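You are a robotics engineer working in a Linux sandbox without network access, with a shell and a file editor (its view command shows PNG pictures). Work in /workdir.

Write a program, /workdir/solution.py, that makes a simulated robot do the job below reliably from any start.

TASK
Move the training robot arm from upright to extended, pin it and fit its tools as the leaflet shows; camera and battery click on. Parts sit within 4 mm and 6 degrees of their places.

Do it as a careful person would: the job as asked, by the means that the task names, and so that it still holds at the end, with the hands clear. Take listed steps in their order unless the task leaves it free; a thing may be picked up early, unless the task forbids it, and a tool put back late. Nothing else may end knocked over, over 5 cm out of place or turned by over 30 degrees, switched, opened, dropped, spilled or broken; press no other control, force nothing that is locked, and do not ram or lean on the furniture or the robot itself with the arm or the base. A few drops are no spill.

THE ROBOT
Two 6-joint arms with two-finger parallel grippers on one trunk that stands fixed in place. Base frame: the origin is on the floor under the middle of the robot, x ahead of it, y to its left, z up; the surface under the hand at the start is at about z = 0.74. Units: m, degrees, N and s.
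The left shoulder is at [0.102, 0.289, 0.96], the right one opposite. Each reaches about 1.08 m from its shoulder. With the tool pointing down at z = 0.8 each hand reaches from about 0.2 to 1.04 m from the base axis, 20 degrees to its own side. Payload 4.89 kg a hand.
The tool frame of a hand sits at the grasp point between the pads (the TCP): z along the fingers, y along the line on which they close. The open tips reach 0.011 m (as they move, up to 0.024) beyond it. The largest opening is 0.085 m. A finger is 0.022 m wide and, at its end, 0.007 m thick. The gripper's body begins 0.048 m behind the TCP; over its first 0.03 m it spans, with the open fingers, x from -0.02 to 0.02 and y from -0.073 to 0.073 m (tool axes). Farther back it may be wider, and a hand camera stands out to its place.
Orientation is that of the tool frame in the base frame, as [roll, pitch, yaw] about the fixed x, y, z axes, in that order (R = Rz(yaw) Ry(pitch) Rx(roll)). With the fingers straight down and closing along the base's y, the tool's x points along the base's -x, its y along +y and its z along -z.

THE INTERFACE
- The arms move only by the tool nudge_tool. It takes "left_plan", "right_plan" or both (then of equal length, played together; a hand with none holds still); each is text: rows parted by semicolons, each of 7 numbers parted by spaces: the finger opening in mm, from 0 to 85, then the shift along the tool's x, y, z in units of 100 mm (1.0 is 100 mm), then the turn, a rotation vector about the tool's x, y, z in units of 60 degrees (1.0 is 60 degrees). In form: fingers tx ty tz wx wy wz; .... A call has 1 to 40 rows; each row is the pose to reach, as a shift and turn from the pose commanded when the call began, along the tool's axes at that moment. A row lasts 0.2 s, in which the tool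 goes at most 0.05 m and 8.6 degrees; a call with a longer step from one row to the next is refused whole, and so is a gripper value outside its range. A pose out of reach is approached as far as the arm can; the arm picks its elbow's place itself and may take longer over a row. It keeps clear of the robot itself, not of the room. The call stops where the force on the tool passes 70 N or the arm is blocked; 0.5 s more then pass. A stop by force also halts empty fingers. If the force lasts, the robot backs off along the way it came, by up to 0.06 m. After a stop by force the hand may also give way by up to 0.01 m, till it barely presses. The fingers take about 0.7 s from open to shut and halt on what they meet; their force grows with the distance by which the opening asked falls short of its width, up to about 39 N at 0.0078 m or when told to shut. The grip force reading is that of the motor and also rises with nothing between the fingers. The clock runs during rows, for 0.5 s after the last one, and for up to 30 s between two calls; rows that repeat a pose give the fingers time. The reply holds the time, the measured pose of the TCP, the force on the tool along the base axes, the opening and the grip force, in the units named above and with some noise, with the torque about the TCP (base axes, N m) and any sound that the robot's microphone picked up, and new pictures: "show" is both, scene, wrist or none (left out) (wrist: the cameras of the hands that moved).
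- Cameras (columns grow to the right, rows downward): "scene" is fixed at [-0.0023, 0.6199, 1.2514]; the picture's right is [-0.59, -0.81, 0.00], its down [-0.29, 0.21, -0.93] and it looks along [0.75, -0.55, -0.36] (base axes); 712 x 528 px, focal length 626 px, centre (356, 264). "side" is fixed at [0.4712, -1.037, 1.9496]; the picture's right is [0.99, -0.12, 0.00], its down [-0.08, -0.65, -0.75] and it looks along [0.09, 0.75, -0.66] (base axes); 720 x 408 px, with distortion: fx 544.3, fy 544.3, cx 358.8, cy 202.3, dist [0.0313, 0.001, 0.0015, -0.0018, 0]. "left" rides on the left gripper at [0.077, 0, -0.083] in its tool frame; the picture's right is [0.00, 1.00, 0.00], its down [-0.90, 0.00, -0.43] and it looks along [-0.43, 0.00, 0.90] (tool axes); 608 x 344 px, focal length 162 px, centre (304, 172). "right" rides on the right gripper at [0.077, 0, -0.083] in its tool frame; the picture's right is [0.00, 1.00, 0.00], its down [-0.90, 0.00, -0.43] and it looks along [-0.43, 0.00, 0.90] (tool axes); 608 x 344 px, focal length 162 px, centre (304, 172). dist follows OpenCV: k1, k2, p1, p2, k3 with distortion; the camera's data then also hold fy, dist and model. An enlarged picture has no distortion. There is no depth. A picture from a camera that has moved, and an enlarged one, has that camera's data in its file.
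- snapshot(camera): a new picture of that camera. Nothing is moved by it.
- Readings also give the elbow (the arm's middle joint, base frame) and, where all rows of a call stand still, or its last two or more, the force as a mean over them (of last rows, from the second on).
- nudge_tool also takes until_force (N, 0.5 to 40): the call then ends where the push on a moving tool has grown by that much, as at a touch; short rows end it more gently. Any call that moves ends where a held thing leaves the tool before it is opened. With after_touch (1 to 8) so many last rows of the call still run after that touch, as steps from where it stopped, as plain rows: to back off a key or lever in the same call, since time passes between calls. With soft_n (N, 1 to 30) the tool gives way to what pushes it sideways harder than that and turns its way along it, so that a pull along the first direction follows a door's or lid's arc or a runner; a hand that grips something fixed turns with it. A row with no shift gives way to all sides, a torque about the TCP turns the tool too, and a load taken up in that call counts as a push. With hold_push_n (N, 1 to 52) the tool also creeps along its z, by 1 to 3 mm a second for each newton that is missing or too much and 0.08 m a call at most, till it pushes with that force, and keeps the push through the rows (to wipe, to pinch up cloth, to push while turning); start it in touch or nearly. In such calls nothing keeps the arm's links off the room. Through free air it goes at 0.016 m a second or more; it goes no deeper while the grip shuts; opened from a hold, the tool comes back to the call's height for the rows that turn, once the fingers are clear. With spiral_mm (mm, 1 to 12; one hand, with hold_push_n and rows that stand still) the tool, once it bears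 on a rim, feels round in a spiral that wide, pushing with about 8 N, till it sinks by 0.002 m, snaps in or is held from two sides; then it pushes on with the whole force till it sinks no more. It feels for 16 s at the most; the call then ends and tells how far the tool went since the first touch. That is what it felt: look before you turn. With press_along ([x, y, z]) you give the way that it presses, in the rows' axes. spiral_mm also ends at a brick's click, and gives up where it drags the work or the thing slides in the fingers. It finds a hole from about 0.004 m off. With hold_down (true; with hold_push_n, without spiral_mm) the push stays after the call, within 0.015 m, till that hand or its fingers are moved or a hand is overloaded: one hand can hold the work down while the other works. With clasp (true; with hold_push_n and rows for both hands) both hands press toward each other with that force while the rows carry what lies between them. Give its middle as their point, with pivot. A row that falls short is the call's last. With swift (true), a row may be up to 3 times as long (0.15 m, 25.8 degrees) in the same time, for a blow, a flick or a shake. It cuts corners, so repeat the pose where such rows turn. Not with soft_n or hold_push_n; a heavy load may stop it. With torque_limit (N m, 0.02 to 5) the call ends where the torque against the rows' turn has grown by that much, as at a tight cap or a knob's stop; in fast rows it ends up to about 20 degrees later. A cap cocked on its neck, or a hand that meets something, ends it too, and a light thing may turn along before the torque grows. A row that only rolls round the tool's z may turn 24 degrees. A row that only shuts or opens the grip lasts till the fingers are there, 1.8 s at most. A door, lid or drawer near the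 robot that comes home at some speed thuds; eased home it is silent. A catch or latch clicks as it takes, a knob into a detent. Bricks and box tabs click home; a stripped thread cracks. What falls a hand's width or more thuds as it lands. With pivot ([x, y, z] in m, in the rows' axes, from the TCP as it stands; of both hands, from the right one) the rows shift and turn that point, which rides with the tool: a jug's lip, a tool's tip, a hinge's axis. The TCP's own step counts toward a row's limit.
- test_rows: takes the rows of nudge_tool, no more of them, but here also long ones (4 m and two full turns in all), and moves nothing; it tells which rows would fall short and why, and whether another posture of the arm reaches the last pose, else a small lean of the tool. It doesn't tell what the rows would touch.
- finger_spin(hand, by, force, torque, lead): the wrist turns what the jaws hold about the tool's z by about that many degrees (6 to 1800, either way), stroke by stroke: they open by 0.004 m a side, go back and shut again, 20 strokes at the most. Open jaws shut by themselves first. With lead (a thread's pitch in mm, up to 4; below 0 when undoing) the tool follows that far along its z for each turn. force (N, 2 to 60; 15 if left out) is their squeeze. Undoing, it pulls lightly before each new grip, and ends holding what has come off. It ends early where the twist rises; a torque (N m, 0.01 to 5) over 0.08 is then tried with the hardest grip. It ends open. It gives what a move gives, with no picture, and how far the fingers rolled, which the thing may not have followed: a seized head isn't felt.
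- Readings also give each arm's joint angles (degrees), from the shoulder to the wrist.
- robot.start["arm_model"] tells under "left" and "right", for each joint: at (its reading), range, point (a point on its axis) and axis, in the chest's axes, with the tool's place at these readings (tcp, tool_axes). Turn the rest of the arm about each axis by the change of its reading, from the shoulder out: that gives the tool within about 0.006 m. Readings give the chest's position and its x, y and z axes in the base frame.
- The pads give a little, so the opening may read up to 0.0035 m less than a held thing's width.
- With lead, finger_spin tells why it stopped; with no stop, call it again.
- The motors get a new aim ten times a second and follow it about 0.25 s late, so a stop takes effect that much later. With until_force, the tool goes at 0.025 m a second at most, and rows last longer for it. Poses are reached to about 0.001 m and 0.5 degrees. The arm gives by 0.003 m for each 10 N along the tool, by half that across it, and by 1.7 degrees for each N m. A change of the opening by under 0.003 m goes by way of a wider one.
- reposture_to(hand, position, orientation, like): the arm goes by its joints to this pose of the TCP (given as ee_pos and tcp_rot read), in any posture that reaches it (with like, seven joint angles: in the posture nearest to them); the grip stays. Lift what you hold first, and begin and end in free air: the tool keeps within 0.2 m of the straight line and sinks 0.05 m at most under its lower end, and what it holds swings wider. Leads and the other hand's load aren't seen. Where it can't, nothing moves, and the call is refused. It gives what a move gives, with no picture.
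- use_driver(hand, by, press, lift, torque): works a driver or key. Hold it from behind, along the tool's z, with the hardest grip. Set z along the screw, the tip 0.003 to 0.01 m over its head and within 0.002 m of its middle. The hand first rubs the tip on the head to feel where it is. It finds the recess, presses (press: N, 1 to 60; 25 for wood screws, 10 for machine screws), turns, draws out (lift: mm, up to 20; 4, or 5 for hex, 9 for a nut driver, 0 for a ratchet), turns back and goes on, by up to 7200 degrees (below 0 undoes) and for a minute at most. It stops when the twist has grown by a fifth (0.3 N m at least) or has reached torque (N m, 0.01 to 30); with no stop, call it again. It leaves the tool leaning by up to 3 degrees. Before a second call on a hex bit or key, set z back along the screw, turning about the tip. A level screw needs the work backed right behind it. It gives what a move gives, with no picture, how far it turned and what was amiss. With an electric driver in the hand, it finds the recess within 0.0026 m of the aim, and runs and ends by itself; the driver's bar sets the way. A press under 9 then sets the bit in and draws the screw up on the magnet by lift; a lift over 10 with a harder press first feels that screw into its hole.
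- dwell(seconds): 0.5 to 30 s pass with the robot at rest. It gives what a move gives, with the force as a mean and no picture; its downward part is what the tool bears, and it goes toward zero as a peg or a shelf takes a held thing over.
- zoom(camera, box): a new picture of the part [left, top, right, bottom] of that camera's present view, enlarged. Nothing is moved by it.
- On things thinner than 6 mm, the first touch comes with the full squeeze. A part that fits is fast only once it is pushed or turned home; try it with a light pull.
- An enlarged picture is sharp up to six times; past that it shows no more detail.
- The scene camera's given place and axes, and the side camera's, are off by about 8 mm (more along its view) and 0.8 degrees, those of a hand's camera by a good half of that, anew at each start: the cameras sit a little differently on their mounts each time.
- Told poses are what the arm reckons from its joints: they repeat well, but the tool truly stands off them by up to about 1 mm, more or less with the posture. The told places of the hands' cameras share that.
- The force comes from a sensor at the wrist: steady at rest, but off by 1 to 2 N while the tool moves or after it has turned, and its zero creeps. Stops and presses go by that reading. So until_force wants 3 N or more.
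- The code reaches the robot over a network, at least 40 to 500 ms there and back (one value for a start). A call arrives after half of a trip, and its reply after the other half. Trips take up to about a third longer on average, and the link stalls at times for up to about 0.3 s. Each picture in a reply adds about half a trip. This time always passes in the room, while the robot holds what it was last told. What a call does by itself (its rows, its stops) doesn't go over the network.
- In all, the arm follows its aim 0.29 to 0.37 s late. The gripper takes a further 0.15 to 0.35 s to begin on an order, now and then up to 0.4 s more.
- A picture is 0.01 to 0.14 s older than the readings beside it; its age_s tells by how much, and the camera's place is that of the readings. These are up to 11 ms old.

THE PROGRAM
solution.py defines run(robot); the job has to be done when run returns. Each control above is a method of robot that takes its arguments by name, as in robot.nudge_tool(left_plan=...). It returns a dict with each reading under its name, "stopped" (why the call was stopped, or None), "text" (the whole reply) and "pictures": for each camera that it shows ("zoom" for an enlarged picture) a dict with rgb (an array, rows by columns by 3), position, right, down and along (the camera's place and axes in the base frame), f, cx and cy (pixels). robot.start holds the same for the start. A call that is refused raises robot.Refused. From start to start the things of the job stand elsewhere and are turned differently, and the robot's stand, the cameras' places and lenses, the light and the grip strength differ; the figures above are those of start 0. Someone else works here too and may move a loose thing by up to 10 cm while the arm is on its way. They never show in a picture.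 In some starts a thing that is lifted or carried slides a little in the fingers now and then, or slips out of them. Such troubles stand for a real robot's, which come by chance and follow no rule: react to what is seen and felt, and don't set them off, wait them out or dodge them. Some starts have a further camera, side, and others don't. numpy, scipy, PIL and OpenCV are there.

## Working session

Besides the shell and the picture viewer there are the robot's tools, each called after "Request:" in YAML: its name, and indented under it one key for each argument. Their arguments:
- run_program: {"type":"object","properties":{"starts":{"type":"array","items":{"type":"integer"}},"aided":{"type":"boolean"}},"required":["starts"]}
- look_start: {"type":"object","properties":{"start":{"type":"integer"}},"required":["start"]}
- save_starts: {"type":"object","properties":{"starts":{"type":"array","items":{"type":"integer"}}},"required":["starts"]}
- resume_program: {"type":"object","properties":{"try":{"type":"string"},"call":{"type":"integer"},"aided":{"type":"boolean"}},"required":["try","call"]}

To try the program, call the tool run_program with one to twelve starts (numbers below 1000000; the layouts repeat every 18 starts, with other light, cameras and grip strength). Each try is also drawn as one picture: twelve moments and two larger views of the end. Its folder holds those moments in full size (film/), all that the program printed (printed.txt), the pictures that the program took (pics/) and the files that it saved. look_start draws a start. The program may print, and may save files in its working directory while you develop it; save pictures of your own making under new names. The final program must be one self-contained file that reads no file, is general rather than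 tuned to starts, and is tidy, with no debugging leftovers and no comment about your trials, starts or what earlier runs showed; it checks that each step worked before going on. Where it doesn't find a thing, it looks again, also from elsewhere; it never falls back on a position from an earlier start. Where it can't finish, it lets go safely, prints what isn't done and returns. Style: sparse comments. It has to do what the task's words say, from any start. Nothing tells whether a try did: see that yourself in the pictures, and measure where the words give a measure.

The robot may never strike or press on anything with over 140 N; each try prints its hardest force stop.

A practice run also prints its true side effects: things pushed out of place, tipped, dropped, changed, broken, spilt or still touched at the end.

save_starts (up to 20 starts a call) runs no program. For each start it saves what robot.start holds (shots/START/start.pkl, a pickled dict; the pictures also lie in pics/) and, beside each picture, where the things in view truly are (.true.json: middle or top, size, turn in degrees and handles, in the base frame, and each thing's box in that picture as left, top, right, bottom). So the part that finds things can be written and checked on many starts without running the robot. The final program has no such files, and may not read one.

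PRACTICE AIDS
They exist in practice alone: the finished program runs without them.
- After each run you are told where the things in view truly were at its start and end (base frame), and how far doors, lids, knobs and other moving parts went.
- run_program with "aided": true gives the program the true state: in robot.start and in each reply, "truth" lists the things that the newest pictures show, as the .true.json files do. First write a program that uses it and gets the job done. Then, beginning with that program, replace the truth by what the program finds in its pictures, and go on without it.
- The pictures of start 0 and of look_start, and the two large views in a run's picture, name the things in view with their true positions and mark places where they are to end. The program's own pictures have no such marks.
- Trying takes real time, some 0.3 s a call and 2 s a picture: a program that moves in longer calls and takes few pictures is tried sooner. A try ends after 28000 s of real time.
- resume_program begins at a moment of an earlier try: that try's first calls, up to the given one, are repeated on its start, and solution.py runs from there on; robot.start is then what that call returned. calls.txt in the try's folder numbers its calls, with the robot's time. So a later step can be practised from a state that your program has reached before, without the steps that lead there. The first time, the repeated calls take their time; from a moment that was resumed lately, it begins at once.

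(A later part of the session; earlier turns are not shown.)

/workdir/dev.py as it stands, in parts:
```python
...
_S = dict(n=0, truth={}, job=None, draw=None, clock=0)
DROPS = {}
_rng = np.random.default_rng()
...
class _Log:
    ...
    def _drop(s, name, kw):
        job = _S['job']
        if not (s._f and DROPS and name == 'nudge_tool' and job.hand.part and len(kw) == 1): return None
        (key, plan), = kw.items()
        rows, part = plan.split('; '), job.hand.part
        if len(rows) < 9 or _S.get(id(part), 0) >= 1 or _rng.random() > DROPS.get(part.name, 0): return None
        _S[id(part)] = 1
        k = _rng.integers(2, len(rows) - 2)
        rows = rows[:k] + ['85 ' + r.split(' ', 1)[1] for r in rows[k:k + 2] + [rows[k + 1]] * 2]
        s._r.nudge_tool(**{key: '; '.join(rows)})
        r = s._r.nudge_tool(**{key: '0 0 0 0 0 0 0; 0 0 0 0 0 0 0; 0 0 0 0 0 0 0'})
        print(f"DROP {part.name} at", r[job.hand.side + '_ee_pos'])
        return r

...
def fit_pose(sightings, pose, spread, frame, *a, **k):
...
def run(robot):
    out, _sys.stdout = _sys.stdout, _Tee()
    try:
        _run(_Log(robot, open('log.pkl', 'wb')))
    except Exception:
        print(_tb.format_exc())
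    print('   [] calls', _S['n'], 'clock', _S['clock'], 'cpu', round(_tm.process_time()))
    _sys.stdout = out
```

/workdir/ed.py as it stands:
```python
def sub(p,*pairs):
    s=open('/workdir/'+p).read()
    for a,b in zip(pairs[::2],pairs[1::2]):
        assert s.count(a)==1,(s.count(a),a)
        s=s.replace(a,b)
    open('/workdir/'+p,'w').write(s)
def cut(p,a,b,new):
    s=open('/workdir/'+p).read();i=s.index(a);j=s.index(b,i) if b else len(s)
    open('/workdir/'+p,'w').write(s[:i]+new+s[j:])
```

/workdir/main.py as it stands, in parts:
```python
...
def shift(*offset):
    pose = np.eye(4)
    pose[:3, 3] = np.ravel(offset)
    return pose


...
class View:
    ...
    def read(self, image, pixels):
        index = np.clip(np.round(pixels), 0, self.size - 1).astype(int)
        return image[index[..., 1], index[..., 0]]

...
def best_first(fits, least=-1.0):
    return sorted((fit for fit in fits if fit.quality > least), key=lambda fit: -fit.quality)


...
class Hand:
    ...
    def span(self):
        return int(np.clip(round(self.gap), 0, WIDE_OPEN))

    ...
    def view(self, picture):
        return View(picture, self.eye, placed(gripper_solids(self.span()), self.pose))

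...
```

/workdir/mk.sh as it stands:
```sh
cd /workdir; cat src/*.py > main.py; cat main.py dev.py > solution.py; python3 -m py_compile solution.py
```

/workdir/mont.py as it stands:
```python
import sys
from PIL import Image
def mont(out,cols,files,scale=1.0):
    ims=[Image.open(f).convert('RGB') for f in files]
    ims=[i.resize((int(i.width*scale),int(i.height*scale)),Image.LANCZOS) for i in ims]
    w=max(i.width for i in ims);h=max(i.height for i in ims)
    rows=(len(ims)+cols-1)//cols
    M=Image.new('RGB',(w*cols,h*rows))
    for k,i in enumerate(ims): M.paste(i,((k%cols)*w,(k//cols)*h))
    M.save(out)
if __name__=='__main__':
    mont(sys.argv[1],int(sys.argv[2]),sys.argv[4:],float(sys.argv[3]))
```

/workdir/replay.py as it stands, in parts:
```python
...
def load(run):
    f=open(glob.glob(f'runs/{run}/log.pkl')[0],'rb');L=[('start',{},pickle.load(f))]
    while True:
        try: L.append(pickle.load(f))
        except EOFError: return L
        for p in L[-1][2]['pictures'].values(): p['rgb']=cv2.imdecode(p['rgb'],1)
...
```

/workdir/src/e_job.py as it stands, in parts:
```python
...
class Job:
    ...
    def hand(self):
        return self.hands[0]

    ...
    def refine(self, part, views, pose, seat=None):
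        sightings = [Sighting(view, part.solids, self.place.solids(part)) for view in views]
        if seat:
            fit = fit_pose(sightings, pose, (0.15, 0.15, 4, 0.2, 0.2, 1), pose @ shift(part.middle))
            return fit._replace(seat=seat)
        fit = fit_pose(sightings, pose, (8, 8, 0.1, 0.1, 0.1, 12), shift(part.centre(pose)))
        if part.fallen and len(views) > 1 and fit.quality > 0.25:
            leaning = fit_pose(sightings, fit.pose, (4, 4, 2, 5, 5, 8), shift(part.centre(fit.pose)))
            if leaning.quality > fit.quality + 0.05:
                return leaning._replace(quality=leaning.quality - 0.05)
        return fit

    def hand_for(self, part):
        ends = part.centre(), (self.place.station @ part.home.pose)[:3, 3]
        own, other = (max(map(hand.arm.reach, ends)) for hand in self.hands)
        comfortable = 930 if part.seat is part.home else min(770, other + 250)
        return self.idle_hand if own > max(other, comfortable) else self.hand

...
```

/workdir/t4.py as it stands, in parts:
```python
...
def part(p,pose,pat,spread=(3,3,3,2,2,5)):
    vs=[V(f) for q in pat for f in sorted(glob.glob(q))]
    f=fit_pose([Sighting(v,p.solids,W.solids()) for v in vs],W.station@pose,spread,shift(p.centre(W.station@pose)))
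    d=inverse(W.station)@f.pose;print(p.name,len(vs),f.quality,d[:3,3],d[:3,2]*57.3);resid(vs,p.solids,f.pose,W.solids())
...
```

```bash
cd /workdir && grep -n -A14 "^== .*fit the camera" runs/019_start23/log.txt | cut -c1-170 | tail -13; grep -A22 "143\] recognise" runs/019_start23/log.txt | grep -E "recognise" | cut -c1-150 | head; echo; grep -E "\[(4[0-9]|5[0-9]|6[0-9])\] .*(nutrunner)" runs/019_start26/log.txt | cut -c1-150 | head -14
```

```text
102-   [143] fit recognise q=0.59 d=[ 9.4  1.6 -0.1][ 0.   0.  -3.9] camera at [-171.2   10.5   13.7] err [-0.6 -0.2 -0.2] yaw -63.9/-66.0 tilt 0.0/0
103-   [143] recognise camera False views 3 seat False  (0.2s)
104-   [148] use left (0.0s)
105-   [158] fit recognise q=0.94 d=[-0.7  1.  -0.1][ 0.   0.  -6.1] camera at [-170.5   11.    13.7] err [ 0.1  0.3 -0.2] yaw -66.1/-66.0 tilt 0.0/0
106-   [158] fit recognise q=0.53 d=[-1.  -0.6 -0. ][ 0.  -0.   8.8] camera at [-175.4   21.9   13.7] err [-4.8 11.2 -0.1] yaw 113.8/-66.0 tilt 0.0/0
107-   [158] recognise camera True views 3 seat False err [ 0.1  0.3 -0.2] yaw -66.1/-66.0 tilt 0.0/0 from home [329.2  24. ] (0.3s)
108-   [158] take left camera width 26 cost 4.8 open 48 coords [-57.2 420.4 777.    0.    0.  -66.1] (0.2s)
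109-   [163] feel {'step': 5} hit=False short [-0.1 -0.5  0. ] F [-0.9  0.4  1.1] gap 48.0 (0.0s)
110-   [164] fit aim q=1.00 d=[-0.2  0.3 -0. ][0. 0. 0.] camera at [-170.8   11.2   13.7] err [-0.1  0.5 -0.2] yaw -66.1/-66.0 tilt 0.0/0
111-   [165] feel {'step': 5} hit=False short [-0.4  0.5  0.4] F [-0.8 -0.3  0.3] gap 48.0 (0.0s)
112-   [166] fit aim q=1.00 d=[-0.1 -0.2 -0. ][ 0.  0. -0.] camera at [-170.9   11.    13.7] err [-0.3  0.3 -0.2] yaw -66.1/-66.0 tilt 0.0/0
113-   [168] feel {'force': 15, 'step': 5} hit=False short [ 1.2 -0.1 -0.5] F [-0.1  0.6 -1.3] gap 26.0 (0.0s)
114-   [170] fit measure_grasp q=0.99 d=[-0.1  0.1 -0.4][-0.1  0.2  0.2] camera at [  28.3 -176.9  225.4] err [0.7 0.7 0. ] yaw -90.0/-90.0 tilt 0.2/0
   [143] recognise camera False views 3 seat False  (0.2s)
   [158] fit recognise q=0.94 d=[-0.7  1.  -0.1][ 0.   0.  -6.1] camera at [-170.5   11.    13.7] err [ 0.1  0.3 -0.2] yaw -66.1/-66.0 tilt 0.0/0
   [158] fit recognise q=0.53 d=[-1.  -0.6 -0. ][ 0.  -0.   8.8] camera at [-175.4   21.9   13.7] err [-4.8 11.2 -0.1] yaw 113.8/-66.0 tilt 0.0/0
   [158] recognise camera True views 3 seat False err [ 0.1  0.3 -0.2] yaw -66.1/-66.0 tilt 0.0/0 from home [329.2  24. ] (0.3s)
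   [179] fit recognise q=0.97 d=[ 0.2 -0.1  0.1][0.  0.  0.2] camera at [  27.9 -177.2  197.1] err [ 0.4 -0.6 -0.3] yaw -89.9/-90.0 tilt 0.2/0
   [179] recognise camera True views 1 seat True err [ 0.4 -0.6 -0.3] yaw -89.9/-90.0 tilt 0.2/0 from home [0.2 0.2] (0.0s)

   [50] fit recognise q=0.90 d=[ 0.1  1.7 -0. ][-0.  -0.   1.7] nutrunner at [-186.9 -220.7   76.3] err [1.1 0.9 0.3] yaw 1.7/-58.0 tilt 0.0/0
   [50] fit recognise q=0.89 d=[ 2.3  2.2 -0. ][-0.  0. -2.] nutrunner at [-186.9 -220.7   76.3] err [1.1 0.8 0.3] yaw -2.0/-58.0 tilt 0.0/0
   [50] fit recognise q=0.18 d=[ 8.   0.5 -0. ][-0.  0.  1.] nutrunner at [-189.9 -221.5   76.3] err [-1.8 -0.   0.3] yaw 1.0/-58.0 tilt 0.0/0
   [50] recognise nutrunner True views 1 seat False err [1.1 0.9 0.3] yaw 1.7/-58.0 tilt 0.0/0 from home [206.7   0.1] (0.3s)
   [66] fit recognise q=0.16 d=[-2.   0.8 -0. ][-0.  -0.   4.3] nutrunner at [-184.8 -201.3   76.3] err [ 3.3 20.2  0.3] yaw 4.3/-58.0 tilt 0.0/0
   [66] fit recognise q=0.11 d=[-2.1  2.9  0. ][0.  0.  8.4] nutrunner at [-184.3 -193.9   76.3] err [ 3.9 27.6  0.3] yaw 8.4/-58.0 tilt 0.0/0
   [66] fit recognise q=0.20 d=[ 3.  -0.6 -0. ][-0.   0.  13.4] nutrunner at [-186.2 -201.6   76.3] err [ 1.9 19.9  0.3] yaw 13.4/-58.0 tilt 0.0/0
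   [66] fit recognise q=0.14 d=[-2.8  2.1  0. ][-0.  -0.  11.2] nutrunner at [-182.7 -204.9   76.3] err [ 5.4 16.6  0.3] yaw 11.2/-58.0 tilt 0.0/0
   [66] recognise nutrunner False views 1 seat False  (0.3s)
   [67] fit recognise q=0.11 d=[-1.2 -0.7 -0. ][-0.  -0.1  6.4] nutrunner at [-184.6 -198.9   76.3] err [ 3.5 22.6  0.3] yaw 6.4/-58.0 tilt 0.1/0
   [67] fit recognise q=0.09 d=[-2.1  3.2  0. ][-0.  -0.1  9.4] nutrunner at [-184.3 -195.8   76.3] err [ 3.8 25.7  0.3] yaw 9.4/-58.0 tilt 0.1/0
   [67] fit recognise q=0.23 d=[ 3.2 -0.9 -0. ][-0.  -0.  13.9] nutrunner at [-185.9 -202.8   76.3] err [ 2.2 18.7  0.3] yaw 13.9/-58.0 tilt 0.0/0
   [67] fit recognise q=0.10 d=[-1.9  2.9  0. ][ 0.   0.  12.2] nutrunner at [-184.1 -193.9   76.3] err [ 4.  27.6  0.3] yaw 12.2/-58.0 tilt 0.0/0
   [67] recognise nutrunner False views 1 seat False  (0.3s)
```

```bash
cd /workdir && cat src/b_vision.py; cat replay.py
```

```text
# ---------------------------------------------------------------- seeing

TABLE_COLOUR = np.array([132, 144, 137])
HUES = {'orange': (17, 62), 'red': (-20, 14), 'blue': (203, 250), 'teal': (152, 195)}


def tint(rgb, colour):
    """The saturation of the pixels that have the colour's hue; less where they are very dark."""
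    hue, saturation, value = cv2.split(cv2.cvtColor(np.maximum(rgb, 0), cv2.COLOR_RGB2HSV))
    low, high = HUES[colour]
    return saturation * np.minimum(value / 48, 1) * ((hue - low) % 360 < high - low)


class Eye:
    """What has been learnt about one camera: its colour cast and how it sits on its mount."""

    def __init__(self):
        self.gain = np.ones(3)
        self.mount = np.zeros(6)


class View:
    def __init__(self, picture, eye, gripper=()):
        self.eye, self.gripper = eye, list(gripper)
        self.f = picture['f']
        self.middle = np.array([picture['cx'], picture['cy']]) - 0.5
        self.raw = np.asarray(picture['rgb'], np.float32)
        self.size = np.array(self.raw.shape[1::-1])
        u, _, vt = np.linalg.svd(np.c_[picture['right'], picture['down'], picture['along']])
        self.told = shift(1000 * np.array(picture['position']))
        self.told[:3, :3] = u @ vt
        self.develop()

    def develop(self):
        self.rgb = cv2.GaussianBlur(self.raw, (0, 0), 0.6) * self.eye.gain.astype(np.float32)
        value, least = self.rgb.max(2), self.rgb.min(2)
        self.masks = {colour: tint(self.rgb, colour) > 0.42 for colour in HUES}
        self.masks['dark'] = (value < 92) & (value - least < np.maximum(0.42 * value, 20))
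        self.masks['white'] = (value > 165) & (least > 0.75 * value)

    def balanced(self, solids):
        """Sets the camera's gains so that the bare table has its usual colour."""
        pixels = np.array(list(itertools.product(*(range(4, n, 12) for n in self.size))))
        scene = solids + self.gripper
        on_table = colours_of(scene)[self.cast(pixels, scene)[0]] == 'table'
        if on_table.sum() > 60:
            self.eye.gain = TABLE_COLOUR / np.percentile(self.read(self.raw, pixels[on_table]), 65, 0)
            self.develop()
        return self

    @property
    def pose(self):
        return self.told @ twist(self.eye.mount)

    def project(self, points, pose=None):
        local = apply(inverse(self.pose if pose is None else pose), points)
        depth = np.maximum(local[..., 2], 1e-3)
        return self.middle + self.f * local[..., :2] / depth[..., None], depth

    def rays(self, pixels):
        flat = (np.atleast_2d(pixels) - self.middle) / self.f
        return unit(np.c_[flat, np.ones(len(flat))]) @ self.pose[:3, :3].T

    def cast(self, pixels, solids):
        return cast(self.pose[:3, 3], self.rays(pixels), solids)

    def at_height(self, pixel, height):
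        origin, ray = self.pose[:3, 3], self.rays(pixel)[0]
        return origin + ray * (height - origin[2]) / min(ray[2], -1e-3)

    def contains(self, pixels, margin=0):
        return np.all((pixels >= margin) & (pixels <= self.size - 1 - margin), axis=-1)

    def read(self, image, pixels):
        index = np.clip(np.round(pixels), 0, self.size - 1).astype(int)
        return image[index[..., 1], index[..., 0]]

    def sample(self, pixels):
        return cv2.remap(self.rgb, pixels.astype(np.float32), None, cv2.INTER_CUBIC,
                         borderMode=cv2.BORDER_REPLICATE)

    def share(self, colour, points, blur):
        """How much of the colour lies around each point; 0 outside the picture."""
        pixels, _ = self.project(points)
        soft = cv2.GaussianBlur(self.masks[colour].astype(np.float32), (0, 0), blur)
        return self.read(soft, pixels) * self.contains(pixels)

    def sees(self, points, solids):
        points = np.atleast_2d(points)
        pixels, _ = self.project(points)
        _, depth = self.cast(pixels, solids + self.gripper)
        return self.contains(pixels, 2) & (depth > norm(points - self.pose[:3, 3], axis=1) - 3)


def outline(view, solids, others):
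    """Yields for each solid its colour and the visible points of its outline, with normals."""
    scene = solids + others + view.gripper
    colours = colours_of(scene)
    for i, solid in enumerate(solids):
        corners = apply(solid.pose, solid.points)
        pixels, depth = view.project(corners)
        if depth.min() < 15 or not view.contains(pixels).any():
            continue
        ring = ConvexHull(pixels).vertices
        ring = np.r_[ring, ring[0]]
        sides = np.diff(pixels[ring], axis=0)
        length = np.r_[0, np.cumsum(norm(sides, axis=1))]
        stops = np.arange(0.5, length[-1], max(2.0, length[-1] / 120))
        points = np.stack([np.interp(stops, length, c) for c in corners[ring].T], axis=1)
        normals = unit(sides[np.searchsorted(length, stops) - 1])[:, ::-1] * (1, -1)
        pixels, depth = view.project(points)
        inner, _ = view.cast(pixels - 1.2 * normals, scene)
        outer, beside = view.cast(pixels + 2.5 * normals, scene)
        away = norm(points - view.pose[:3, 3], axis=1)
        seen = ((inner == i) & ~np.isin(colours[outer], (solid.colour, 'gripper'))
                & (beside > away - 3 - 8 * depth / view.f) & view.contains(pixels, 4))
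        if seen.any():
            yield solid.colour, points[seen], normals[seen]


def snap_to_edges(view, colour, points, normals, reach):
    """For each outline point, the pixel of the matching edge within reach, and if there is one."""
    pixels, depth = view.project(points)
    span = max(2.0, reach * view.f / depth.mean())
    steps = np.arange(-np.ceil(2 * span) - 5, np.ceil(2 * span) + 6) / 2
    lines = pixels[:, None] + normals[:, None] * steps[:, None]
    rgb = view.sample(lines)
    strength = norm(rgb[:, 6:-4] - rgb[:, 4:-6], axis=2)
    fits = strength > 4
    if colour == 'dark':
        value = rgb.max(2)
        fits &= (value[:, :-10] < 112) & (value[:, 10:] > 1.2 * value[:, :-10] + 14)
    elif colour != 'steel':
        # A glossy rim mirrors its surroundings, so the colour is also read a bit farther in.
        deeper = view.sample(lines - normals[:, None] * 0.7 * view.f / depth.mean())
        inside = np.maximum(tint(rgb, colour), tint(deeper, colour))[:, :-10]
        fits &= (inside > 0.22) & (tint(rgb, colour)[:, 10:] < 0.6 * inside)
    fits &= strength >= ndimage.maximum_filter1d(strength, 3, axis=1)
    fits[:, [0, -1]] = False
    steps = steps[5:-5]
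    best = (fits * np.sqrt(strength) * np.exp(-(steps / span) ** 2)).argmax(1).clip(1)
    before, peak, after = (strength[np.arange(len(best)), best + k] for k in (-1, 0, 1))
    fine = 0.25 * (after - before) / np.maximum(2 * peak - before - after, 1e-3)
    return pixels + normals * (steps[best] + fine.clip(-0.5, 0.5))[:, None], fits.any(1)


Sighting = namedtuple('Sighting', 'view solids others')
Fit = namedtuple('Fit', 'pose quality seat', defaults=[None])
MOUNT_SPREAD = np.array([5, 5, 7, 0.5, 0.5, 0.5])


def fit_pose(sightings, pose, spread, frame, reaches=(6, 3, 1.5, 1), eye=None):
    """Moves solids till their outlines lie on the edges in the pictures.

    spread tells how far they may shift along and turn about the axes of frame. With eye, that
    camera's mount is fitted too. The quality is the share of the outline that found its edge.
    """
    rest = inverse(frame) @ pose
    spread = np.array(spread, float) if eye is None else np.r_[spread, MOUNT_SPREAD]
    guess = np.zeros(6) if eye is None else np.r_[np.zeros(6), eye.mount]

    def misses(guess, matches):
        moved, gaps = frame @ twist(guess[:6]) @ rest, []
        for view, points, normals, edges in matches:
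            camera = view.pose if eye is None else view.told @ twist(guess[6:])
            pixels, depth = view.project(apply(moved, points), camera)
            gaps.append(np.sum((pixels - edges) * normals, axis=1) / (0.3 + 0.1 * view.f / depth))
        return np.concatenate(gaps)

    for reach in reaches:
        matches, expected = [], 0
        for view, solids, others in sightings:
            rows = []
            for colour, points, normals in outline(view, placed(solids, pose), others):
                edges, found = snap_to_edges(view, colour, points, normals, reach)
                expected += len(points)
                rows.append(np.c_[apply(inverse(pose), points), normals, edges][found])
            if rows:
                matches.append((view, *np.split(np.vstack(rows), (3, 5), axis=1)))
        if sum(len(match[1]) for match in matches) < 12:
            return Fit(pose, 0.0)
        for _ in range(4):
            miss = misses(guess, matches)
            slope = np.stack([(misses(guess + step, matches) - miss) / 0.01
                              for step in 0.01 * np.eye(len(guess))], axis=1)
            weight = min(1, 15 * len(matches) / len(miss)) / (1 + (miss / (1.5 * reach)) ** 2)
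            guess = guess - np.linalg.solve(slope.T * weight @ slope + np.diag(spread ** -2),
                                            slope.T * weight @ miss + guess / spread ** 2)
        pose = frame @ twist(guess[:6]) @ rest
        if eye is not None:
            eye.mount = guess[6:]
    return Fit(pose, np.sum(np.abs(misses(guess, matches)) < 2) / expected)


class Patch:
    """The piece of a picture around a point, to hold poses of a part against."""

    def __init__(self, view, part, point, others):
        self.view, self.part = view, part
        pixel, depth = view.project(point)
        scale = view.f * norm(point - view.pose[:3, 3]) / depth ** 2
        steps = np.arange(-1.7 * part.radius, 1.7 * part.radius, 1.2 + part.radius / 60) * scale
        grid = pixel + np.stack(np.meshgrid(steps, steps), axis=-1).reshape(-1, 2)
        self.pixels = grid[view.contains(grid)]
        self.origin, self.rays = view.pose[:3, 3], view.rays(self.pixels)
        scene = others + view.gripper
        first, self.depth = cast(self.origin, self.rays, scene)
        behind = colours_of(scene)[first]
        self.seen = {c: view.read(view.masks[c], self.pixels) for c in part.colours}
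        self.unexplained = {c: seen & ~np.isin(behind, (c, 'mixed', 'gripper', 'none'))
                            for c, seen in self.seen.items()}

    def compare(self, pose):
        """Overlap of drawn and seen colours, and for each the pixel offset between the two."""
        first, depth = cast(self.origin, self.rays, placed(self.part.solids, pose))
        colours = colours_of(self.part.solids)[np.where(depth < self.depth + 1, first, -1)]
        overlap, total, offsets = 0.0, 1e-6, []
        for colour, news in self.unexplained.items():
            drawn = colours == colour
            weight = np.sqrt(drawn.sum())
            wrong = (drawn & ~self.seen[colour]).sum()
            overlap += weight * (drawn & news).sum() / max(news.sum() + wrong, 25)
            total += weight
            if drawn.any() and news.any():
                seen = news | drawn & self.seen[colour]
                offsets.append(np.median(self.pixels[seen], 0) - np.median(self.pixels[drawn], 0))
        return overlap / total, offsets

    def slide(self, pose):
        """The pose slid level onto what is seen, with the overlap as its quality."""
        overlap, offsets = self.compare(pose)
        fits, point = [Fit(pose, overlap)], apply(pose, self.part.mark)
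        for offset in offsets:
            moved = self.view.at_height(self.view.project(point)[0] + offset, point[2])
            slid = shift(moved - point) @ pose
            fits.append(Fit(slid, self.compare(slid)[0]))
        return best_first(fits)[0]


def best_first(fits, least=-1.0):
    return sorted((fit for fit in fits if fit.quality > least), key=lambda fit: -fit.quality)


def blobs(view, colours, others):
    """Middle and area of the patches of these colours that the known things don't account for."""
    news = np.zeros(view.size[::-1], bool)
    for colour in colours:
        pixels = np.argwhere(view.masks[colour])
        alike = [solid for solid in others if solid.colour in (colour, 'mixed')] + view.gripper
        known = np.zeros_like(news)
        known[tuple(pixels[view.cast(pixels[:, ::-1], alike)[0] >= 0].T)] = True
        news |= view.masks[colour] & ~ndimage.binary_dilation(known, iterations=2)
    _, _, stats, middles = cv2.connectedComponentsWithStats(
        ndimage.binary_closing(news, iterations=2).astype(np.uint8))
    return sorted(zip(middles[1:], stats[1:, cv2.CC_STAT_AREA]), key=lambda blob: -blob[1])


def find_station(views):
    """A rough pose of the upright model, from its three orange hubs, the label and the pins."""
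    grid = np.stack(np.meshgrid(np.arange(250, 1100, 6), np.arange(-900, 900, 6), [TABLE_HEIGHT]),
                    axis=-1).reshape(-1, 3).astype(float)
    score = np.zeros(len(grid))
    for view in views:
        blur = 10 * view.f / norm(view.pose[:3, 3] - (600, 0, 900))
        hubs, links = (np.sqrt([view.share('orange', grid + h * Z, blur) for h in heights])
                       for heights in ((85, 225, 355), (155, 290)))
        score += np.maximum(hubs.sum(0) - links.sum(0), 0)
    marks = [(-25, y, 10) for y in (-90, -140, -190)], [(-32, y, 33) for y in (115, 165, 215)]
    poses = [shift(spot) @ turn(Z, yaw) for spot in grid[np.argsort(-score)[:12]]
             for yaw in range(-100, 101, 2)]
    total = np.repeat(-np.sort(-score)[:12], 101)
    for view, (colour, points) in itertools.product(views, zip(('orange', 'red'), marks)):
        blur = 10 * view.f / distance(view.pose, poses[0])
        total += view.share(colour, np.array([apply(p, points) for p in poses]), blur).sum(1)
    return poses[total.argmax()] if total.max() > 4 else None


def find_leaflet(views, station):
    """The pose of the leaflet in the station frame, from its white sheet."""
    across, up = np.linspace(-195, 195, 9), np.linspace(15, 288, 6)
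    inside = apply(SHEET, [(0, y, z) for y in across for z in up])
    outside = np.vstack([[(-15, y, 0) for y in across],
                         apply(SHEET, [(0, y, 322) for y in across]),
                         apply(SHEET, [(0, y, z) for y in (-228, 228) for z in up])])
    best = np.array([200, 0, 0])
    for span, step in (((180, 520, 50), (20, 20, 10)), ((20, 20, 10), (5, 5, 2))):
        tries = best + np.array(list(itertools.product(
            *(np.arange(-s, s + 1, d) for s, d in zip(span, step)))))
        poses = np.array([station @ shift(x, y, 0) @ turn(Z, yaw) for x, y, yaw in tries])
        score = 0
        for points, sign in ((inside, 1), (outside, -0.8)):
            world = np.einsum('nij,pj->npi', poses[:, :3, :3], points) + poses[:, None, :3, 3]
            score += sign * sum(view.share('white', world, 1.5).mean(1) for view in views)
        best = tries[score.argmax()]
    return shift(*best[:2], 0) @ turn(Z, best[2])


"""replay.py RUN [from to]: replays a logged try offline; draws fits of calls from..to into pics/f_*.png"""
import sys,pickle,glob,os
exec(compile(open('main.py').read()+open('dev.py').read(),'solution.py','exec'))
class End(BaseException): pass
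class Fake:
    class Refused(Exception): pass
    def __init__(s,run,stop=10**9):
        s.f=open(glob.glob(f'runs/{run}/log.pkl')[0],'rb');s.start=pickle.load(s.f);s.stop=stop
    def __getattr__(s,name):
        def call(**kw):
            if _S['n']>=s.stop: raise End('stop')
            try: n,k,r=pickle.load(s.f)
            except EOFError: raise End('eof')
            if n!=name or set(k)!=set(kw): raise End(f'diverged at {_S["n"]+1}: {n} {list(k)} vs {name} {list(kw)}')
            for p in r['pictures'].values(): p['rgb']=cv2.imdecode(p['rgb'],1)
            return r
        return call
def overlay(view,solids,others,k=2):
    I=cv2.resize(view.raw.astype(np.uint8),None,fx=k,fy=k,interpolation=cv2.INTER_CUBIC)
    for c,pts,n in outline(view,solids,others):
        for p in view.project(pts)[0]: cv2.circle(I,tuple(int(round(v)) for v in (p+.5)*k-.5),1,(255,0,255),-1)
    return I
def draw(sightings,pose,who):
    if lo<=_S['n']<=hi:
        for i,(v,s,o) in enumerate(sightings):
            cv2.imwrite(f'pics/f_{_S["n"]}_{i}.png',overlay(v,placed(s,pose),o)[...,::-1])
def replay(run,stop=10**9):
    _S.update(n=0,truth={},job=None)
    try: _run(_Log(Fake(run,stop),None))
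    except End as e: print('END',e)
    return _S['job']
def load(run):
    f=open(glob.glob(f'runs/{run}/log.pkl')[0],'rb');L=[('start',{},pickle.load(f))]
    while True:
        try: L.append(pickle.load(f))
        except EOFError: return L
        for p in L[-1][2]['pictures'].values(): p['rgb']=cv2.imdecode(p['rgb'],1)
if __name__=='__main__':
    lo,hi=(int(sys.argv[2]),int(sys.argv[3])) if len(sys.argv)>3 else (10**9,10**9)
    for f in glob.glob('pics/f_*'): os.remove(f)
    _S['draw']=draw
    replay(sys.argv[1],hi)
```

```bash
cd /workdir && export OMP_NUM_THREADS=1 && python3 replay.py 019_start23 143 143 | grep -E "^ *\[14[0-3]\]|END" | cut -c1-160; cp pics/f_143_0.png pics/a0.png; cp pics/f_143_1.png pics/a1.png; cp pics/f_143_2.png pics/a2.png; python3 replay.py 019_start26 66 66 | tail -1; python3 - <<'EOF'
exec(open('replay.py').read().split("if __name__")[0])
L=load('019_start26')
cv2.imwrite('pics/a4.png',cv2.resize(list(L[65][2]['pictures'].values())[0]['rgb'][...,::-1],None,fx=2,fy=2))
EOF
python3 mont.py pics/m.png 3 0.4 pics/a0.png pics/a1.png pics/a2.png pics/a4.png pics/f_66_0.png
```

```text
   [143] fit recognise q=0.59 d=[ 9.4  1.6 -0.1][ 0.   0.  -3.9] camera at [-171.2   10.5   13.7] err [-0.6 -0.2 -0.2] yaw -63.9/-66.0 tilt 0.0/0
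   [143] recognise camera False views 3 seat False  (0.3s)
END stop
END stop
```

View /workdir/pics/m.png

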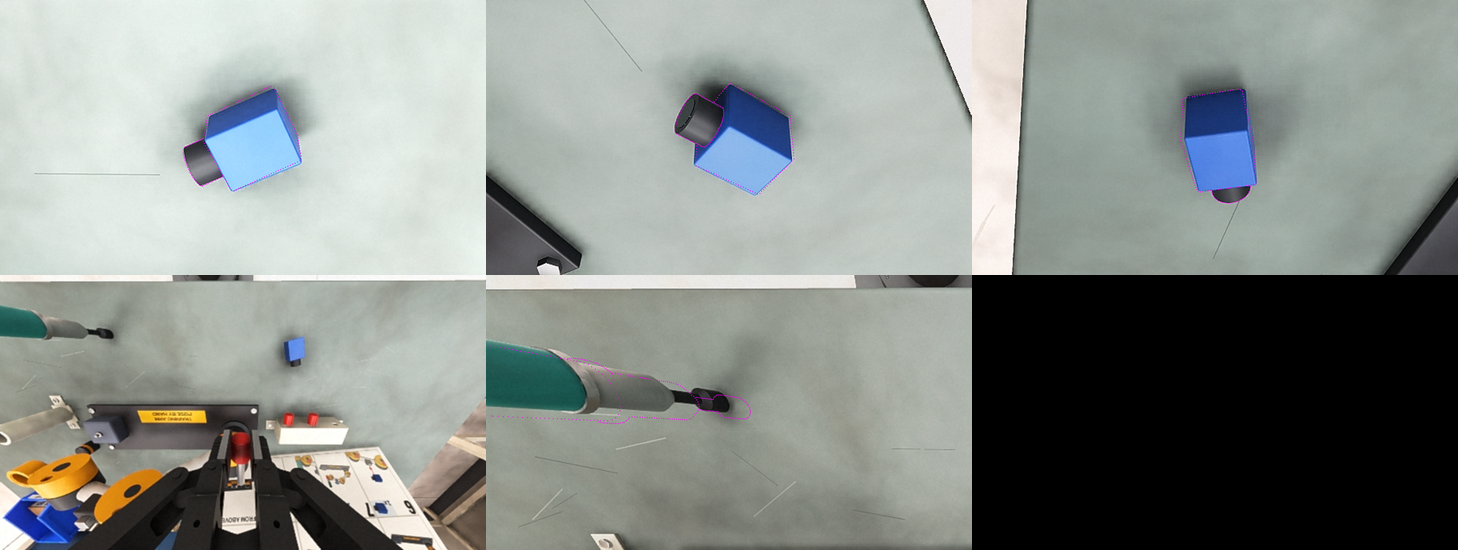

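```bash
cd /workdir && export OMP_NUM_THREADS=1 && python3 - <<'EOF'
from ed import *
cut('src/e_job.py',"        if part.fallen and len(views) > 1 and fit.quality > 0.25:","    def hand_for",
'''        if len(views) == 1 or fit.quality < 0.25:
            return fit
        centre = shift(part.centre(fit.pose))
        if part.fallen:
            leaning = fit_pose(sightings, fit.pose, (4, 4, 2, 5, 5, 8), centre)
            fit = best_first([fit, leaning._replace(quality=leaning.quality - 0.05)])[0]
        # The hand stands a little off its told pose, differently in each view.
        singly = np.mean([fit_pose([sighting], fit.pose, [0.5] * 6, centre, (1.5, 1)).quality
                          for sighting in sightings])
        return fit._replace(quality=fit.quality + 0.6 * max(singly - fit.quality, 0))

''')
sub('dev.py',"rows = rows[:k] + ['85 ' + r.split(' ', 1)[1] for r in rows[k:k + 2] + [rows[k + 1]] * 2]",
"rows = rows[:k] + [rows[k - 1]] * 2 + [f'{job.hand.span() + 8} ' + rows[k - 1].split(' ', 1)[1]] * 4",
"k = _rng.integers(2, len(rows) - 2)","k = _rng.integers(2, min(len(rows) - 2, 34))",
"""            step()
""","""            try: step()
            except Trouble as e:
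                if "wasn't found" in str(e) or 'no way to grip' in str(e):
                    _S['lost'] = _S.get('lost', 0) + 1
                    if DROPS and _S['lost'] > ('way' in str(e)): raise RuntimeError(str(e)) from None
                raise
""","print(_tb.format_exc())","print(_tb.format_exc()[-300 if 'RuntimeError' not in _tb.format_exc() else -50:])")
EOF
sh mk.sh; for s in 23 22 18 19 20 21 ; do python3 replay.py 019_start$s | grep -B12 -E "recognise .*views [23]" | grep -E "fit recognise|views [23]" | awk '/fit/{printf "%s ",$4; next}{print $1,$3,$4,$6}' | grep -E " [23]$"; done
```

```text
q=0.91 q=0.59 q=0.69 q=0.92 q=0.85 [143] camera True 3
q=0.81 q=0.78 q=0.98 q=0.71 q=0.57 q=0.58 q=0.52 q=0.63 q=0.57 q=0.58 q=0.52 q=0.63 [134] camera True 3
q=0.35 q=0.56 q=0.58 q=0.65 q=0.64 q=0.49 q=0.09 q=0.28 q=0.26 q=0.33 q=0.20 q=0.38 [158] camera True 3
q=0.20 q=0.83 q=0.87 q=0.82 q=0.90 q=0.89 q=0.13 [210] nutrunner True 3
q=0.79 q=0.87 q=0.84 q=0.82 q=0.57 q=0.58 q=0.59 q=0.60 q=0.11 [133] camera True 3
q=0.89 q=0.99 q=0.98 q=0.90 q=0.50 q=0.52 q=0.48 q=0.59 q=0.88 q=0.99 q=0.96 q=0.90 [133] camera True 3
q=0.95 q=0.91 q=0.92 q=0.84 q=1.00 q=0.59 q=0.65 q=0.64 q=0.51 [153] camera True 3
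q=1.00 q=0.85 q=0.93 q=0.91 q=0.99 q=0.53 q=0.59 q=0.64 q=0.52 [131] camera True 3
```

```bash
cd /workdir && sh mk.sh && cp main.py main_020.py && sed -i "s/^DROPS = {}/DROPS = dict(pin=.08, camera=.2, nutrunner=.35, battery=.45)/" solution.py
```

```text
(no output)
```

Request:
run_program:
  starts: [30,31,32,33,34,35,36,37]
  aided: true

```text
start 30: the program ran to its end; ended at 733 s after 288 calls; force stops 0; side effects: none; picture: runs/020_start30/film.png
truly, at the start (base frame, m): lock pin middle [0.647, 0.265, 0.774], turned -90.0 degrees; lock pin middle [0.647, 0.215, 0.774], turned -90.0 degrees; lock pin middle [0.647, 0.165, 0.774], turned -90.0 degrees; model nutrunner middle [0.482, -0.185, 0.816], turned 152.0 degrees; round battery middle [0.575, -0.234, 0.755], turned -59.0 degrees; vision camera middle [0.721, 0.155, 0.754], turned -114.0 degrees; wrist ring middle [0.66, 0.058, 1.095], turned to -0.0 degrees (shut 0.0, open 75.0); forearm middle [0.688, 0.051, 1.024], turned to -0.0 degrees (shut 0.0, open 55.0); upper arm middle [0.66, 0.05, 0.895], turned to -0.0 degrees (shut 0.0, open 50.0); leaflet middle [0.899, 0.279, 0.873], turned -77.0 degrees
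truly, at the end (base frame, m): lock pin middle [0.655, 0.068, 0.835], turned -90.0 degrees; lock pin middle [0.655, -0.056, 0.936], turned -90.0 degrees; lock pin middle [0.655, -0.18, 0.898], turned -90.0 degrees; model nutrunner middle [0.66, -0.235, 0.877], turned 156.0 degrees; round battery middle [0.66, -0.235, 0.961], turned -64.0 degrees; vision camera middle [0.688, -0.127, 0.937], turned -91.0 degrees
truly, parts that move: wrist ring turns from 0 (shut) to 75 (open) degrees: -0 at the start, -0 to 75 on the way, 75 at the end; forearm turns from 0 (shut) to 55 (open) degrees: -0 at the start, -0 to 55 on the way, 55 at the end; upper arm turns from 0 (shut) to 50 (open) degrees: -0 at the start, -0 to 50 on the way, 50 at the end
[179] Trying again: the camera isn't where it was.
[286] The arm is extended and pinned, and its tools are fitted.

start 31: the program ran to its end; ended at 566 s after 259 calls; force stops 0; side effects: none; picture: runs/020_start31/film.png
truly, at the start (base frame, m): lock pin middle [0.747, 0.165, 0.774], turned -90.0 degrees; lock pin middle [0.747, 0.115, 0.774], turned -90.0 degrees; lock pin middle [0.747, 0.065, 0.774], turned -90.0 degrees; model nutrunner middle [0.573, -0.361, 0.816], turned 140.0 degrees; round battery middle [0.608, -0.104, 0.755], turned -99.0 degrees; vision camera middle [0.637, -0.036, 0.754], turned 8.0 degrees; wrist ring middle [0.76, -0.042, 1.095], turned to -0.0 degrees (shut 0.0, open 75.0); forearm middle [0.788, -0.049, 1.024], turned to -0.0 degrees (shut 0.0, open 55.0); upper arm middle [0.76, -0.05, 0.895], turned to -0.0 degrees (shut 0.0, open 50.0); leaflet middle [0.959, 0.233, 0.873], turned -105.0 degrees
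truly, at the end (base frame, m): lock pin middle [0.755, -0.032, 0.835], turned -90.0 degrees; lock pin middle [0.755, -0.155, 0.936], turned -89.0 degrees; lock pin middle [0.755, -0.279, 0.899], turned -91.0 degrees; model nutrunner middle [0.983, -0.592, 0.755], turned 123.0 degrees; round battery middle [0.608, -0.104, 0.755], turned -99.0 degrees; vision camera middle [0.788, -0.227, 0.938], turned -90.0 degrees; small clip box middle [1.065, -0.65, 0.764], turned -90.0 degrees; small clip bin middle [1.083, -0.65, 0.777], turned -91.0 degrees; wrist ring middle [0.76, -0.291, 0.882], turned to 72.8 degrees (shut 0.0, open 75.0); forearm middle [0.788, -0.215, 0.901], turned to 54.6 degrees (shut 0.0, open 55.0); upper arm middle [0.76, -0.104, 0.87], turned to 50.0 degrees (shut 0.0, open 50.0)
truly, parts that move: wrist ring turns from 0 (shut) to 75 (open) degrees: -0 at the start, -0 to 75 on the way, 72.8 at the end; forearm turns from 0 (shut) to 55 (open) degrees: -0 at the start, -0 to 55 on the way, 54.6 at the end; upper arm turns from 0 (shut) to 50 (open) degrees: -0 at the start, -0 to 50 on the way, 50 at the end
[109] DROP pin at
[110] Trying again: the pin slipped out of the fingers.
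[216] DROP nutrunner at
[217] Trying again: the nutrunner slipped out of the fingers.
[245] Trying again: there is no way to grip the nutrunner.
[257] ntimeError: there is no way to grip the nutrunner

start 32: the program ran to its end; ended at 397 s after 225 calls; force stops 0; side effects: none; picture: runs/020_start32/film.png
truly, at the start (base frame, m): lock pin middle [0.697, 0.615, 0.774], turned -90.0 degrees; lock pin middle [0.697, 0.565, 0.774], turned -90.0 degrees; lock pin middle [0.697, 0.515, 0.774], turned -90.0 degrees; model nutrunner middle [0.558, 0.019, 0.816], turned 10.0 degrees; round battery middle [0.598, 0.072, 0.755], turned -171.0 degrees; vision camera middle [0.525, 0.096, 0.754], turned -134.0 degrees; wrist ring middle [0.71, 0.408, 1.095], turned to -0.0 degrees (shut 0.0, open 75.0); forearm middle [0.738, 0.401, 1.024], turned to -0.0 degrees (shut 0.0, open 55.0); upper arm middle [0.71, 0.4, 0.895], turned to -0.0 degrees (shut 0.0, open 50.0)
truly, at the end (base frame, m): lock pin middle [0.705, 0.418, 0.835], turned -90.0 degrees; lock pin middle [0.705, 0.296, 0.937], turned -90.0 degrees; lock pin middle [0.697, 0.515, 0.774], turned -90.0 degrees; model nutrunner middle [0.558, 0.019, 0.816], turned 10.0 degrees; round battery middle [0.598, 0.072, 0.755], turned -171.0 degrees; vision camera middle [0.525, 0.096, 0.754], turned -134.0 degrees; leaflet middle [0.917, 0.645, 0.873], turned -79.0 degrees; upper arm middle [0.71, 0.347, 0.87], turned to 49.2 degrees (shut 0.0, open 50.0)
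truly, parts that move: wrist ring turns from 0 (shut) to 75 (open) degrees: -0 at the start, -0 to 75 on the way, 75 at the end; forearm turns from 0 (shut) to 55 (open) degrees: -0 at the start, -0 to 55 on the way, 55 at the end; upper arm turns from 0 (shut) to 50 (open) degrees: -0 at the start, -0 to 50 on the way, 49.2 at the end
[225] ^^^^^^^^^^^^^^
RuntimeError: the pin wasn't found

start 33: the program ran to its end; ended at 660 s after 295 calls; force stops 0; side effects: none; picture: runs/020_start33/film.png
truly, at the start (base frame, m): lock pin middle [0.447, 0.265, 0.774], turned -90.0 degrees; lock pin middle [0.447, 0.215, 0.774], turned -90.0 degrees; lock pin middle [0.447, 0.165, 0.774], turned -90.0 degrees; model nutrunner middle [0.348, -0.023, 0.816], turned 63.0 degrees; round battery middle [0.276, 0.018, 0.755], turned -110.0 degrees; vision camera middle [0.301, -0.23, 0.754], turned -11.0 degrees; forearm middle [0.488, 0.051, 1.024], turned to -0.0 degrees (shut 0.0, open 55.0); wrist ring middle [0.46, 0.058, 1.095], turned to -0.0 degrees (shut 0.0, open 75.0); upper arm middle [0.46, 0.05, 0.895], turned to -0.0 degrees (shut 0.0, open 50.0); leaflet middle [0.684, 0.332, 0.873], turned -106.0 degrees
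truly, at the end (base frame, m): lock pin middle [0.455, 0.068, 0.835], turned 87.0 degrees; lock pin middle [0.455, -0.056, 0.936], turned -90.0 degrees; lock pin middle [0.455, -0.18, 0.898], turned -90.0 degrees; model nutrunner middle [0.46, -0.235, 0.877], turned 68.0 degrees; round battery middle [0.46, -0.235, 0.961], turned -110.0 degrees; vision camera middle [0.488, -0.127, 0.937], turned -90.0 degrees
truly, parts that move: forearm turns from 0 (shut) to 55 (open) degrees: -0 at the start, -0 to 55 on the way, 55 at the end; wrist ring turns from 0 (shut) to 75 (open) degrees: -0 at the start, -0 to 75 on the way, 75 at the end; upper arm turns from 0 (shut) to 50 (open) degrees: -0 at the start, -0 to 50 on the way, 50 at the end
[71] DROP pin at
[72] Trying again: the pin slipped out of the fingers.
[244] DROP battery at
[245] Trying again: the battery slipped out of the fingers.
[292] The arm is extended and pinned, and its tools are fitted.

start 34: the program ran to its end; ended at 753 s after 351 calls; force stops 0; side effects: ta camera on the floor; picture: runs/020_start34/film.png
truly, at the start (base frame, m): lock pin middle [0.647, 0.265, 0.774], turned -90.0 degrees; lock pin middle [0.647, 0.215, 0.774], turned -90.0 degrees; lock pin middle [0.647, 0.165, 0.774], turned -90.0 degrees; model nutrunner middle [0.825, -0.246, 0.816], turned -68.0 degrees; round battery middle [0.466, -0.269, 0.755], turned -145.0 degrees; vision camera middle [0.525, -0.12, 0.754], turned -142.0 degrees; wrist ring middle [0.66, 0.058, 1.095], turned to -0.0 degrees (shut 0.0, open 75.0); forearm middle [0.688, 0.051, 1.024], turned to -0.0 degrees (shut 0.0, open 55.0); upper arm middle [0.66, 0.05, 0.895], turned to -0.0 degrees (shut 0.0, open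 50.0); leaflet middle [0.931, 0.356, 0.873], turned -97.0 degrees
truly, at the end (base frame, m): lock pin middle [0.654, 0.068, 0.835], turned -90.0 degrees; lock pin middle [0.655, -0.056, 0.936], turned -90.0 degrees; lock pin middle [0.655, -0.18, 0.898], turned -91.0 degrees; model nutrunner middle [0.825, -0.246, 0.816], turned -68.0 degrees; round battery middle [0.466, -0.269, 0.755], turned -145.0 degrees; upper arm middle [0.66, -0.004, 0.87], turned to 50.0 degrees (shut 0.0, open 50.0); leaflet middle [0.931, 0.356, 0.873], turned -97.0 degrees
truly, parts that move: wrist ring turns from 0 (shut) to 75 (open) degrees: -0 at the start, -0 to 75 on the way, 75 at the end; forearm turns from 0 (shut) to 55 (open) degrees: -0 at the start, -0 to 55 on the way, 55 at the end; upper arm turns from 0 (shut) to 50 (open) degrees: -0 at the start, -0 to 50 on the way, 50 at the end
[72] DROP pin at
[73] Trying again: the pin slipped out of the fingers.
[201] DROP camera at
[202] Trying again: the camera slipped out of the fingers.
[349] ^^^^^^^^^^^
RuntimeError: the camera wasn't found

start 35: the program ran to its end; ended at 555 s after 258 calls; force stops 0; side effects: none; picture: runs/020_start35/film.png
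truly, at the start (base frame, m): lock pin middle [0.747, 0.565, 0.774], turned -90.0 degrees; lock pin middle [0.747, 0.515, 0.774], turned -90.0 degrees; lock pin middle [0.747, 0.465, 0.774], turned -90.0 degrees; model nutrunner middle [0.659, 0.183, 0.816], turned -14.0 degrees; round battery middle [0.572, 0.018, 0.755], turned 121.0 degrees; vision camera middle [0.576, 0.572, 0.754], turned -178.0 degrees; wrist ring middle [0.76, 0.358, 1.095], turned to -0.0 degrees (shut 0.0, open 75.0); forearm middle [0.788, 0.351, 1.024], turned to -0.0 degrees (shut 0.0, open 55.0); upper arm middle [0.76, 0.35, 0.895], turned to -0.0 degrees (shut 0.0, open 50.0)
truly, at the end (base frame, m): lock pin middle [0.755, 0.368, 0.835], turned -90.0 degrees; lock pin middle [0.755, 0.244, 0.936], turned -90.0 degrees; lock pin middle [0.755, 0.12, 0.898], turned -90.0 degrees; model nutrunner middle [0.76, 0.065, 0.877], turned 4.0 degrees; round battery middle [0.76, 0.065, 0.961], turned 33.0 degrees; vision camera middle [0.788, 0.173, 0.937], turned -90.0 degrees
truly, parts that move: wrist ring turns from 0 (shut) to 75 (open) degrees: -0 at the start, -0 to 75 on the way, 75 at the end; forearm turns from 0 (shut) to 55 (open) degrees: -0 at the start, -0 to 55 on the way, 55 at the end; upper arm turns from 0 (shut) to 50 (open) degrees: -0 at the start, -0 to 50 on the way, 50 at the end
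[165] DROP nutrunner at
[166] Trying again: the nutrunner slipped out of the fingers.
[209] DROP battery at
[210] Trying again: the battery slipped out of the fingers.
[254] The arm is extended and pinned, and its tools are fitted.

start 36: the program ran to its end; ended at 757 s after 315 calls; force stops 0; side effects: none; picture: runs/020_start36/film.png
truly, at the start (base frame, m): lock pin middle [0.697, 0.415, 0.774], turned -90.0 degrees; lock pin middle [0.697, 0.365, 0.774], turned -90.0 degrees; lock pin middle [0.697, 0.315, 0.774], turned -90.0 degrees; model nutrunner middle [0.602, -0.105, 0.816], turned -94.0 degrees; round battery middle [0.617, -0.036, 0.755], turned -22.0 degrees; vision camera middle [0.577, 0.131, 0.754], turned 169.0 degrees; wrist ring middle [0.71, 0.208, 1.095], turned to -0.0 degrees (shut 0.0, open 75.0); forearm middle [0.738, 0.201, 1.024], turned to -0.0 degrees (shut 0.0, open 55.0); upper arm middle [0.71, 0.2, 0.895], turned to -0.0 degrees (shut 0.0, open 50.0); leaflet middle [0.944, 0.361, 0.873], turned -75.0 degrees
truly, at the end (base frame, m): lock pin middle [0.705, 0.218, 0.835], turned -90.0 degrees; lock pin middle [0.705, -0.03, 0.898], turned -90.0 degrees; model nutrunner middle [0.71, -0.085, 0.877], turned -81.0 degrees; round battery middle [0.71, -0.085, 0.961], turned 12.0 degrees; vision camera middle [0.738, 0.023, 0.937], turned -90.0 degrees
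truly, parts that move: wrist ring turns from 0 (shut) to 75 (open) degrees: -0 at the start, -0 to 75 on the way, 75 at the end; forearm turns from 0 (shut) to 55 (open) degrees: -0 at the start, -0 to 55 on the way, 55 at the end; upper arm turns from 0 (shut) to 50 (open) degrees: -0 at the start, -0 to 50 on the way, 50 at the end
[141] Trying again: the camera isn't where it was.
[207] DROP nutrunner at
[208] Trying again: the nutrunner slipped out of the fingers.
[268] Trying again: the battery slipped out of the fingers.
[312] The arm is extended and pinned, and its tools are fitted.

start 37: the program ran to its end; ended at 526 s after 247 calls; force stops 0; side effects: none; picture: runs/020_start37/film.png
truly, at the start (base frame, m): lock pin middle [0.547, 0.365, 0.774], turned -90.0 degrees; lock pin middle [0.547, 0.315, 0.774], turned -90.0 degrees; lock pin middle [0.547, 0.265, 0.774], turned -90.0 degrees; model nutrunner middle [0.646, -0.342, 0.816], turned -164.0 degrees; round battery middle [0.398, 0.1, 0.755], turned -146.0 degrees; vision camera middle [0.46, -0.03, 0.754], turned 52.0 degrees; forearm middle [0.588, 0.151, 1.024], turned to -0.0 degrees (shut 0.0, open 55.0); wrist ring middle [0.56, 0.158, 1.095], turned to -0.0 degrees (shut 0.0, open 75.0); upper arm middle [0.56, 0.15, 0.895], turned to -0.0 degrees (shut 0.0, open 50.0)
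truly, at the end (base frame, m): lock pin middle [0.555, 0.168, 0.835], turned -87.0 degrees; lock pin middle [0.555, 0.044, 0.936], turned -90.0 degrees; lock pin middle [0.555, -0.08, 0.898], turned -90.0 degrees; model nutrunner middle [0.56, -0.135, 0.877], turned -158.0 degrees; round battery middle [0.56, -0.135, 0.961], turned -146.0 degrees; vision camera middle [0.588, -0.027, 0.937], turned -90.0 degrees
truly, parts that move: forearm turns from 0 (shut) to 55 (open) degrees: -0 at the start, -0 to 55 on the way, 55 at the end; wrist ring turns from 0 (shut) to 75 (open) degrees: -0 at the start, -0 to 75 on the way, 75 at the end; upper arm turns from 0 (shut) to 50 (open) degrees: -0 at the start, -0 to 50 on the way, 50 at the end
[62] DROP pin at
[63] Trying again: the pin slipped out of the fingers.
[244] The arm is extended and pinned, and its tools are fitted.
```

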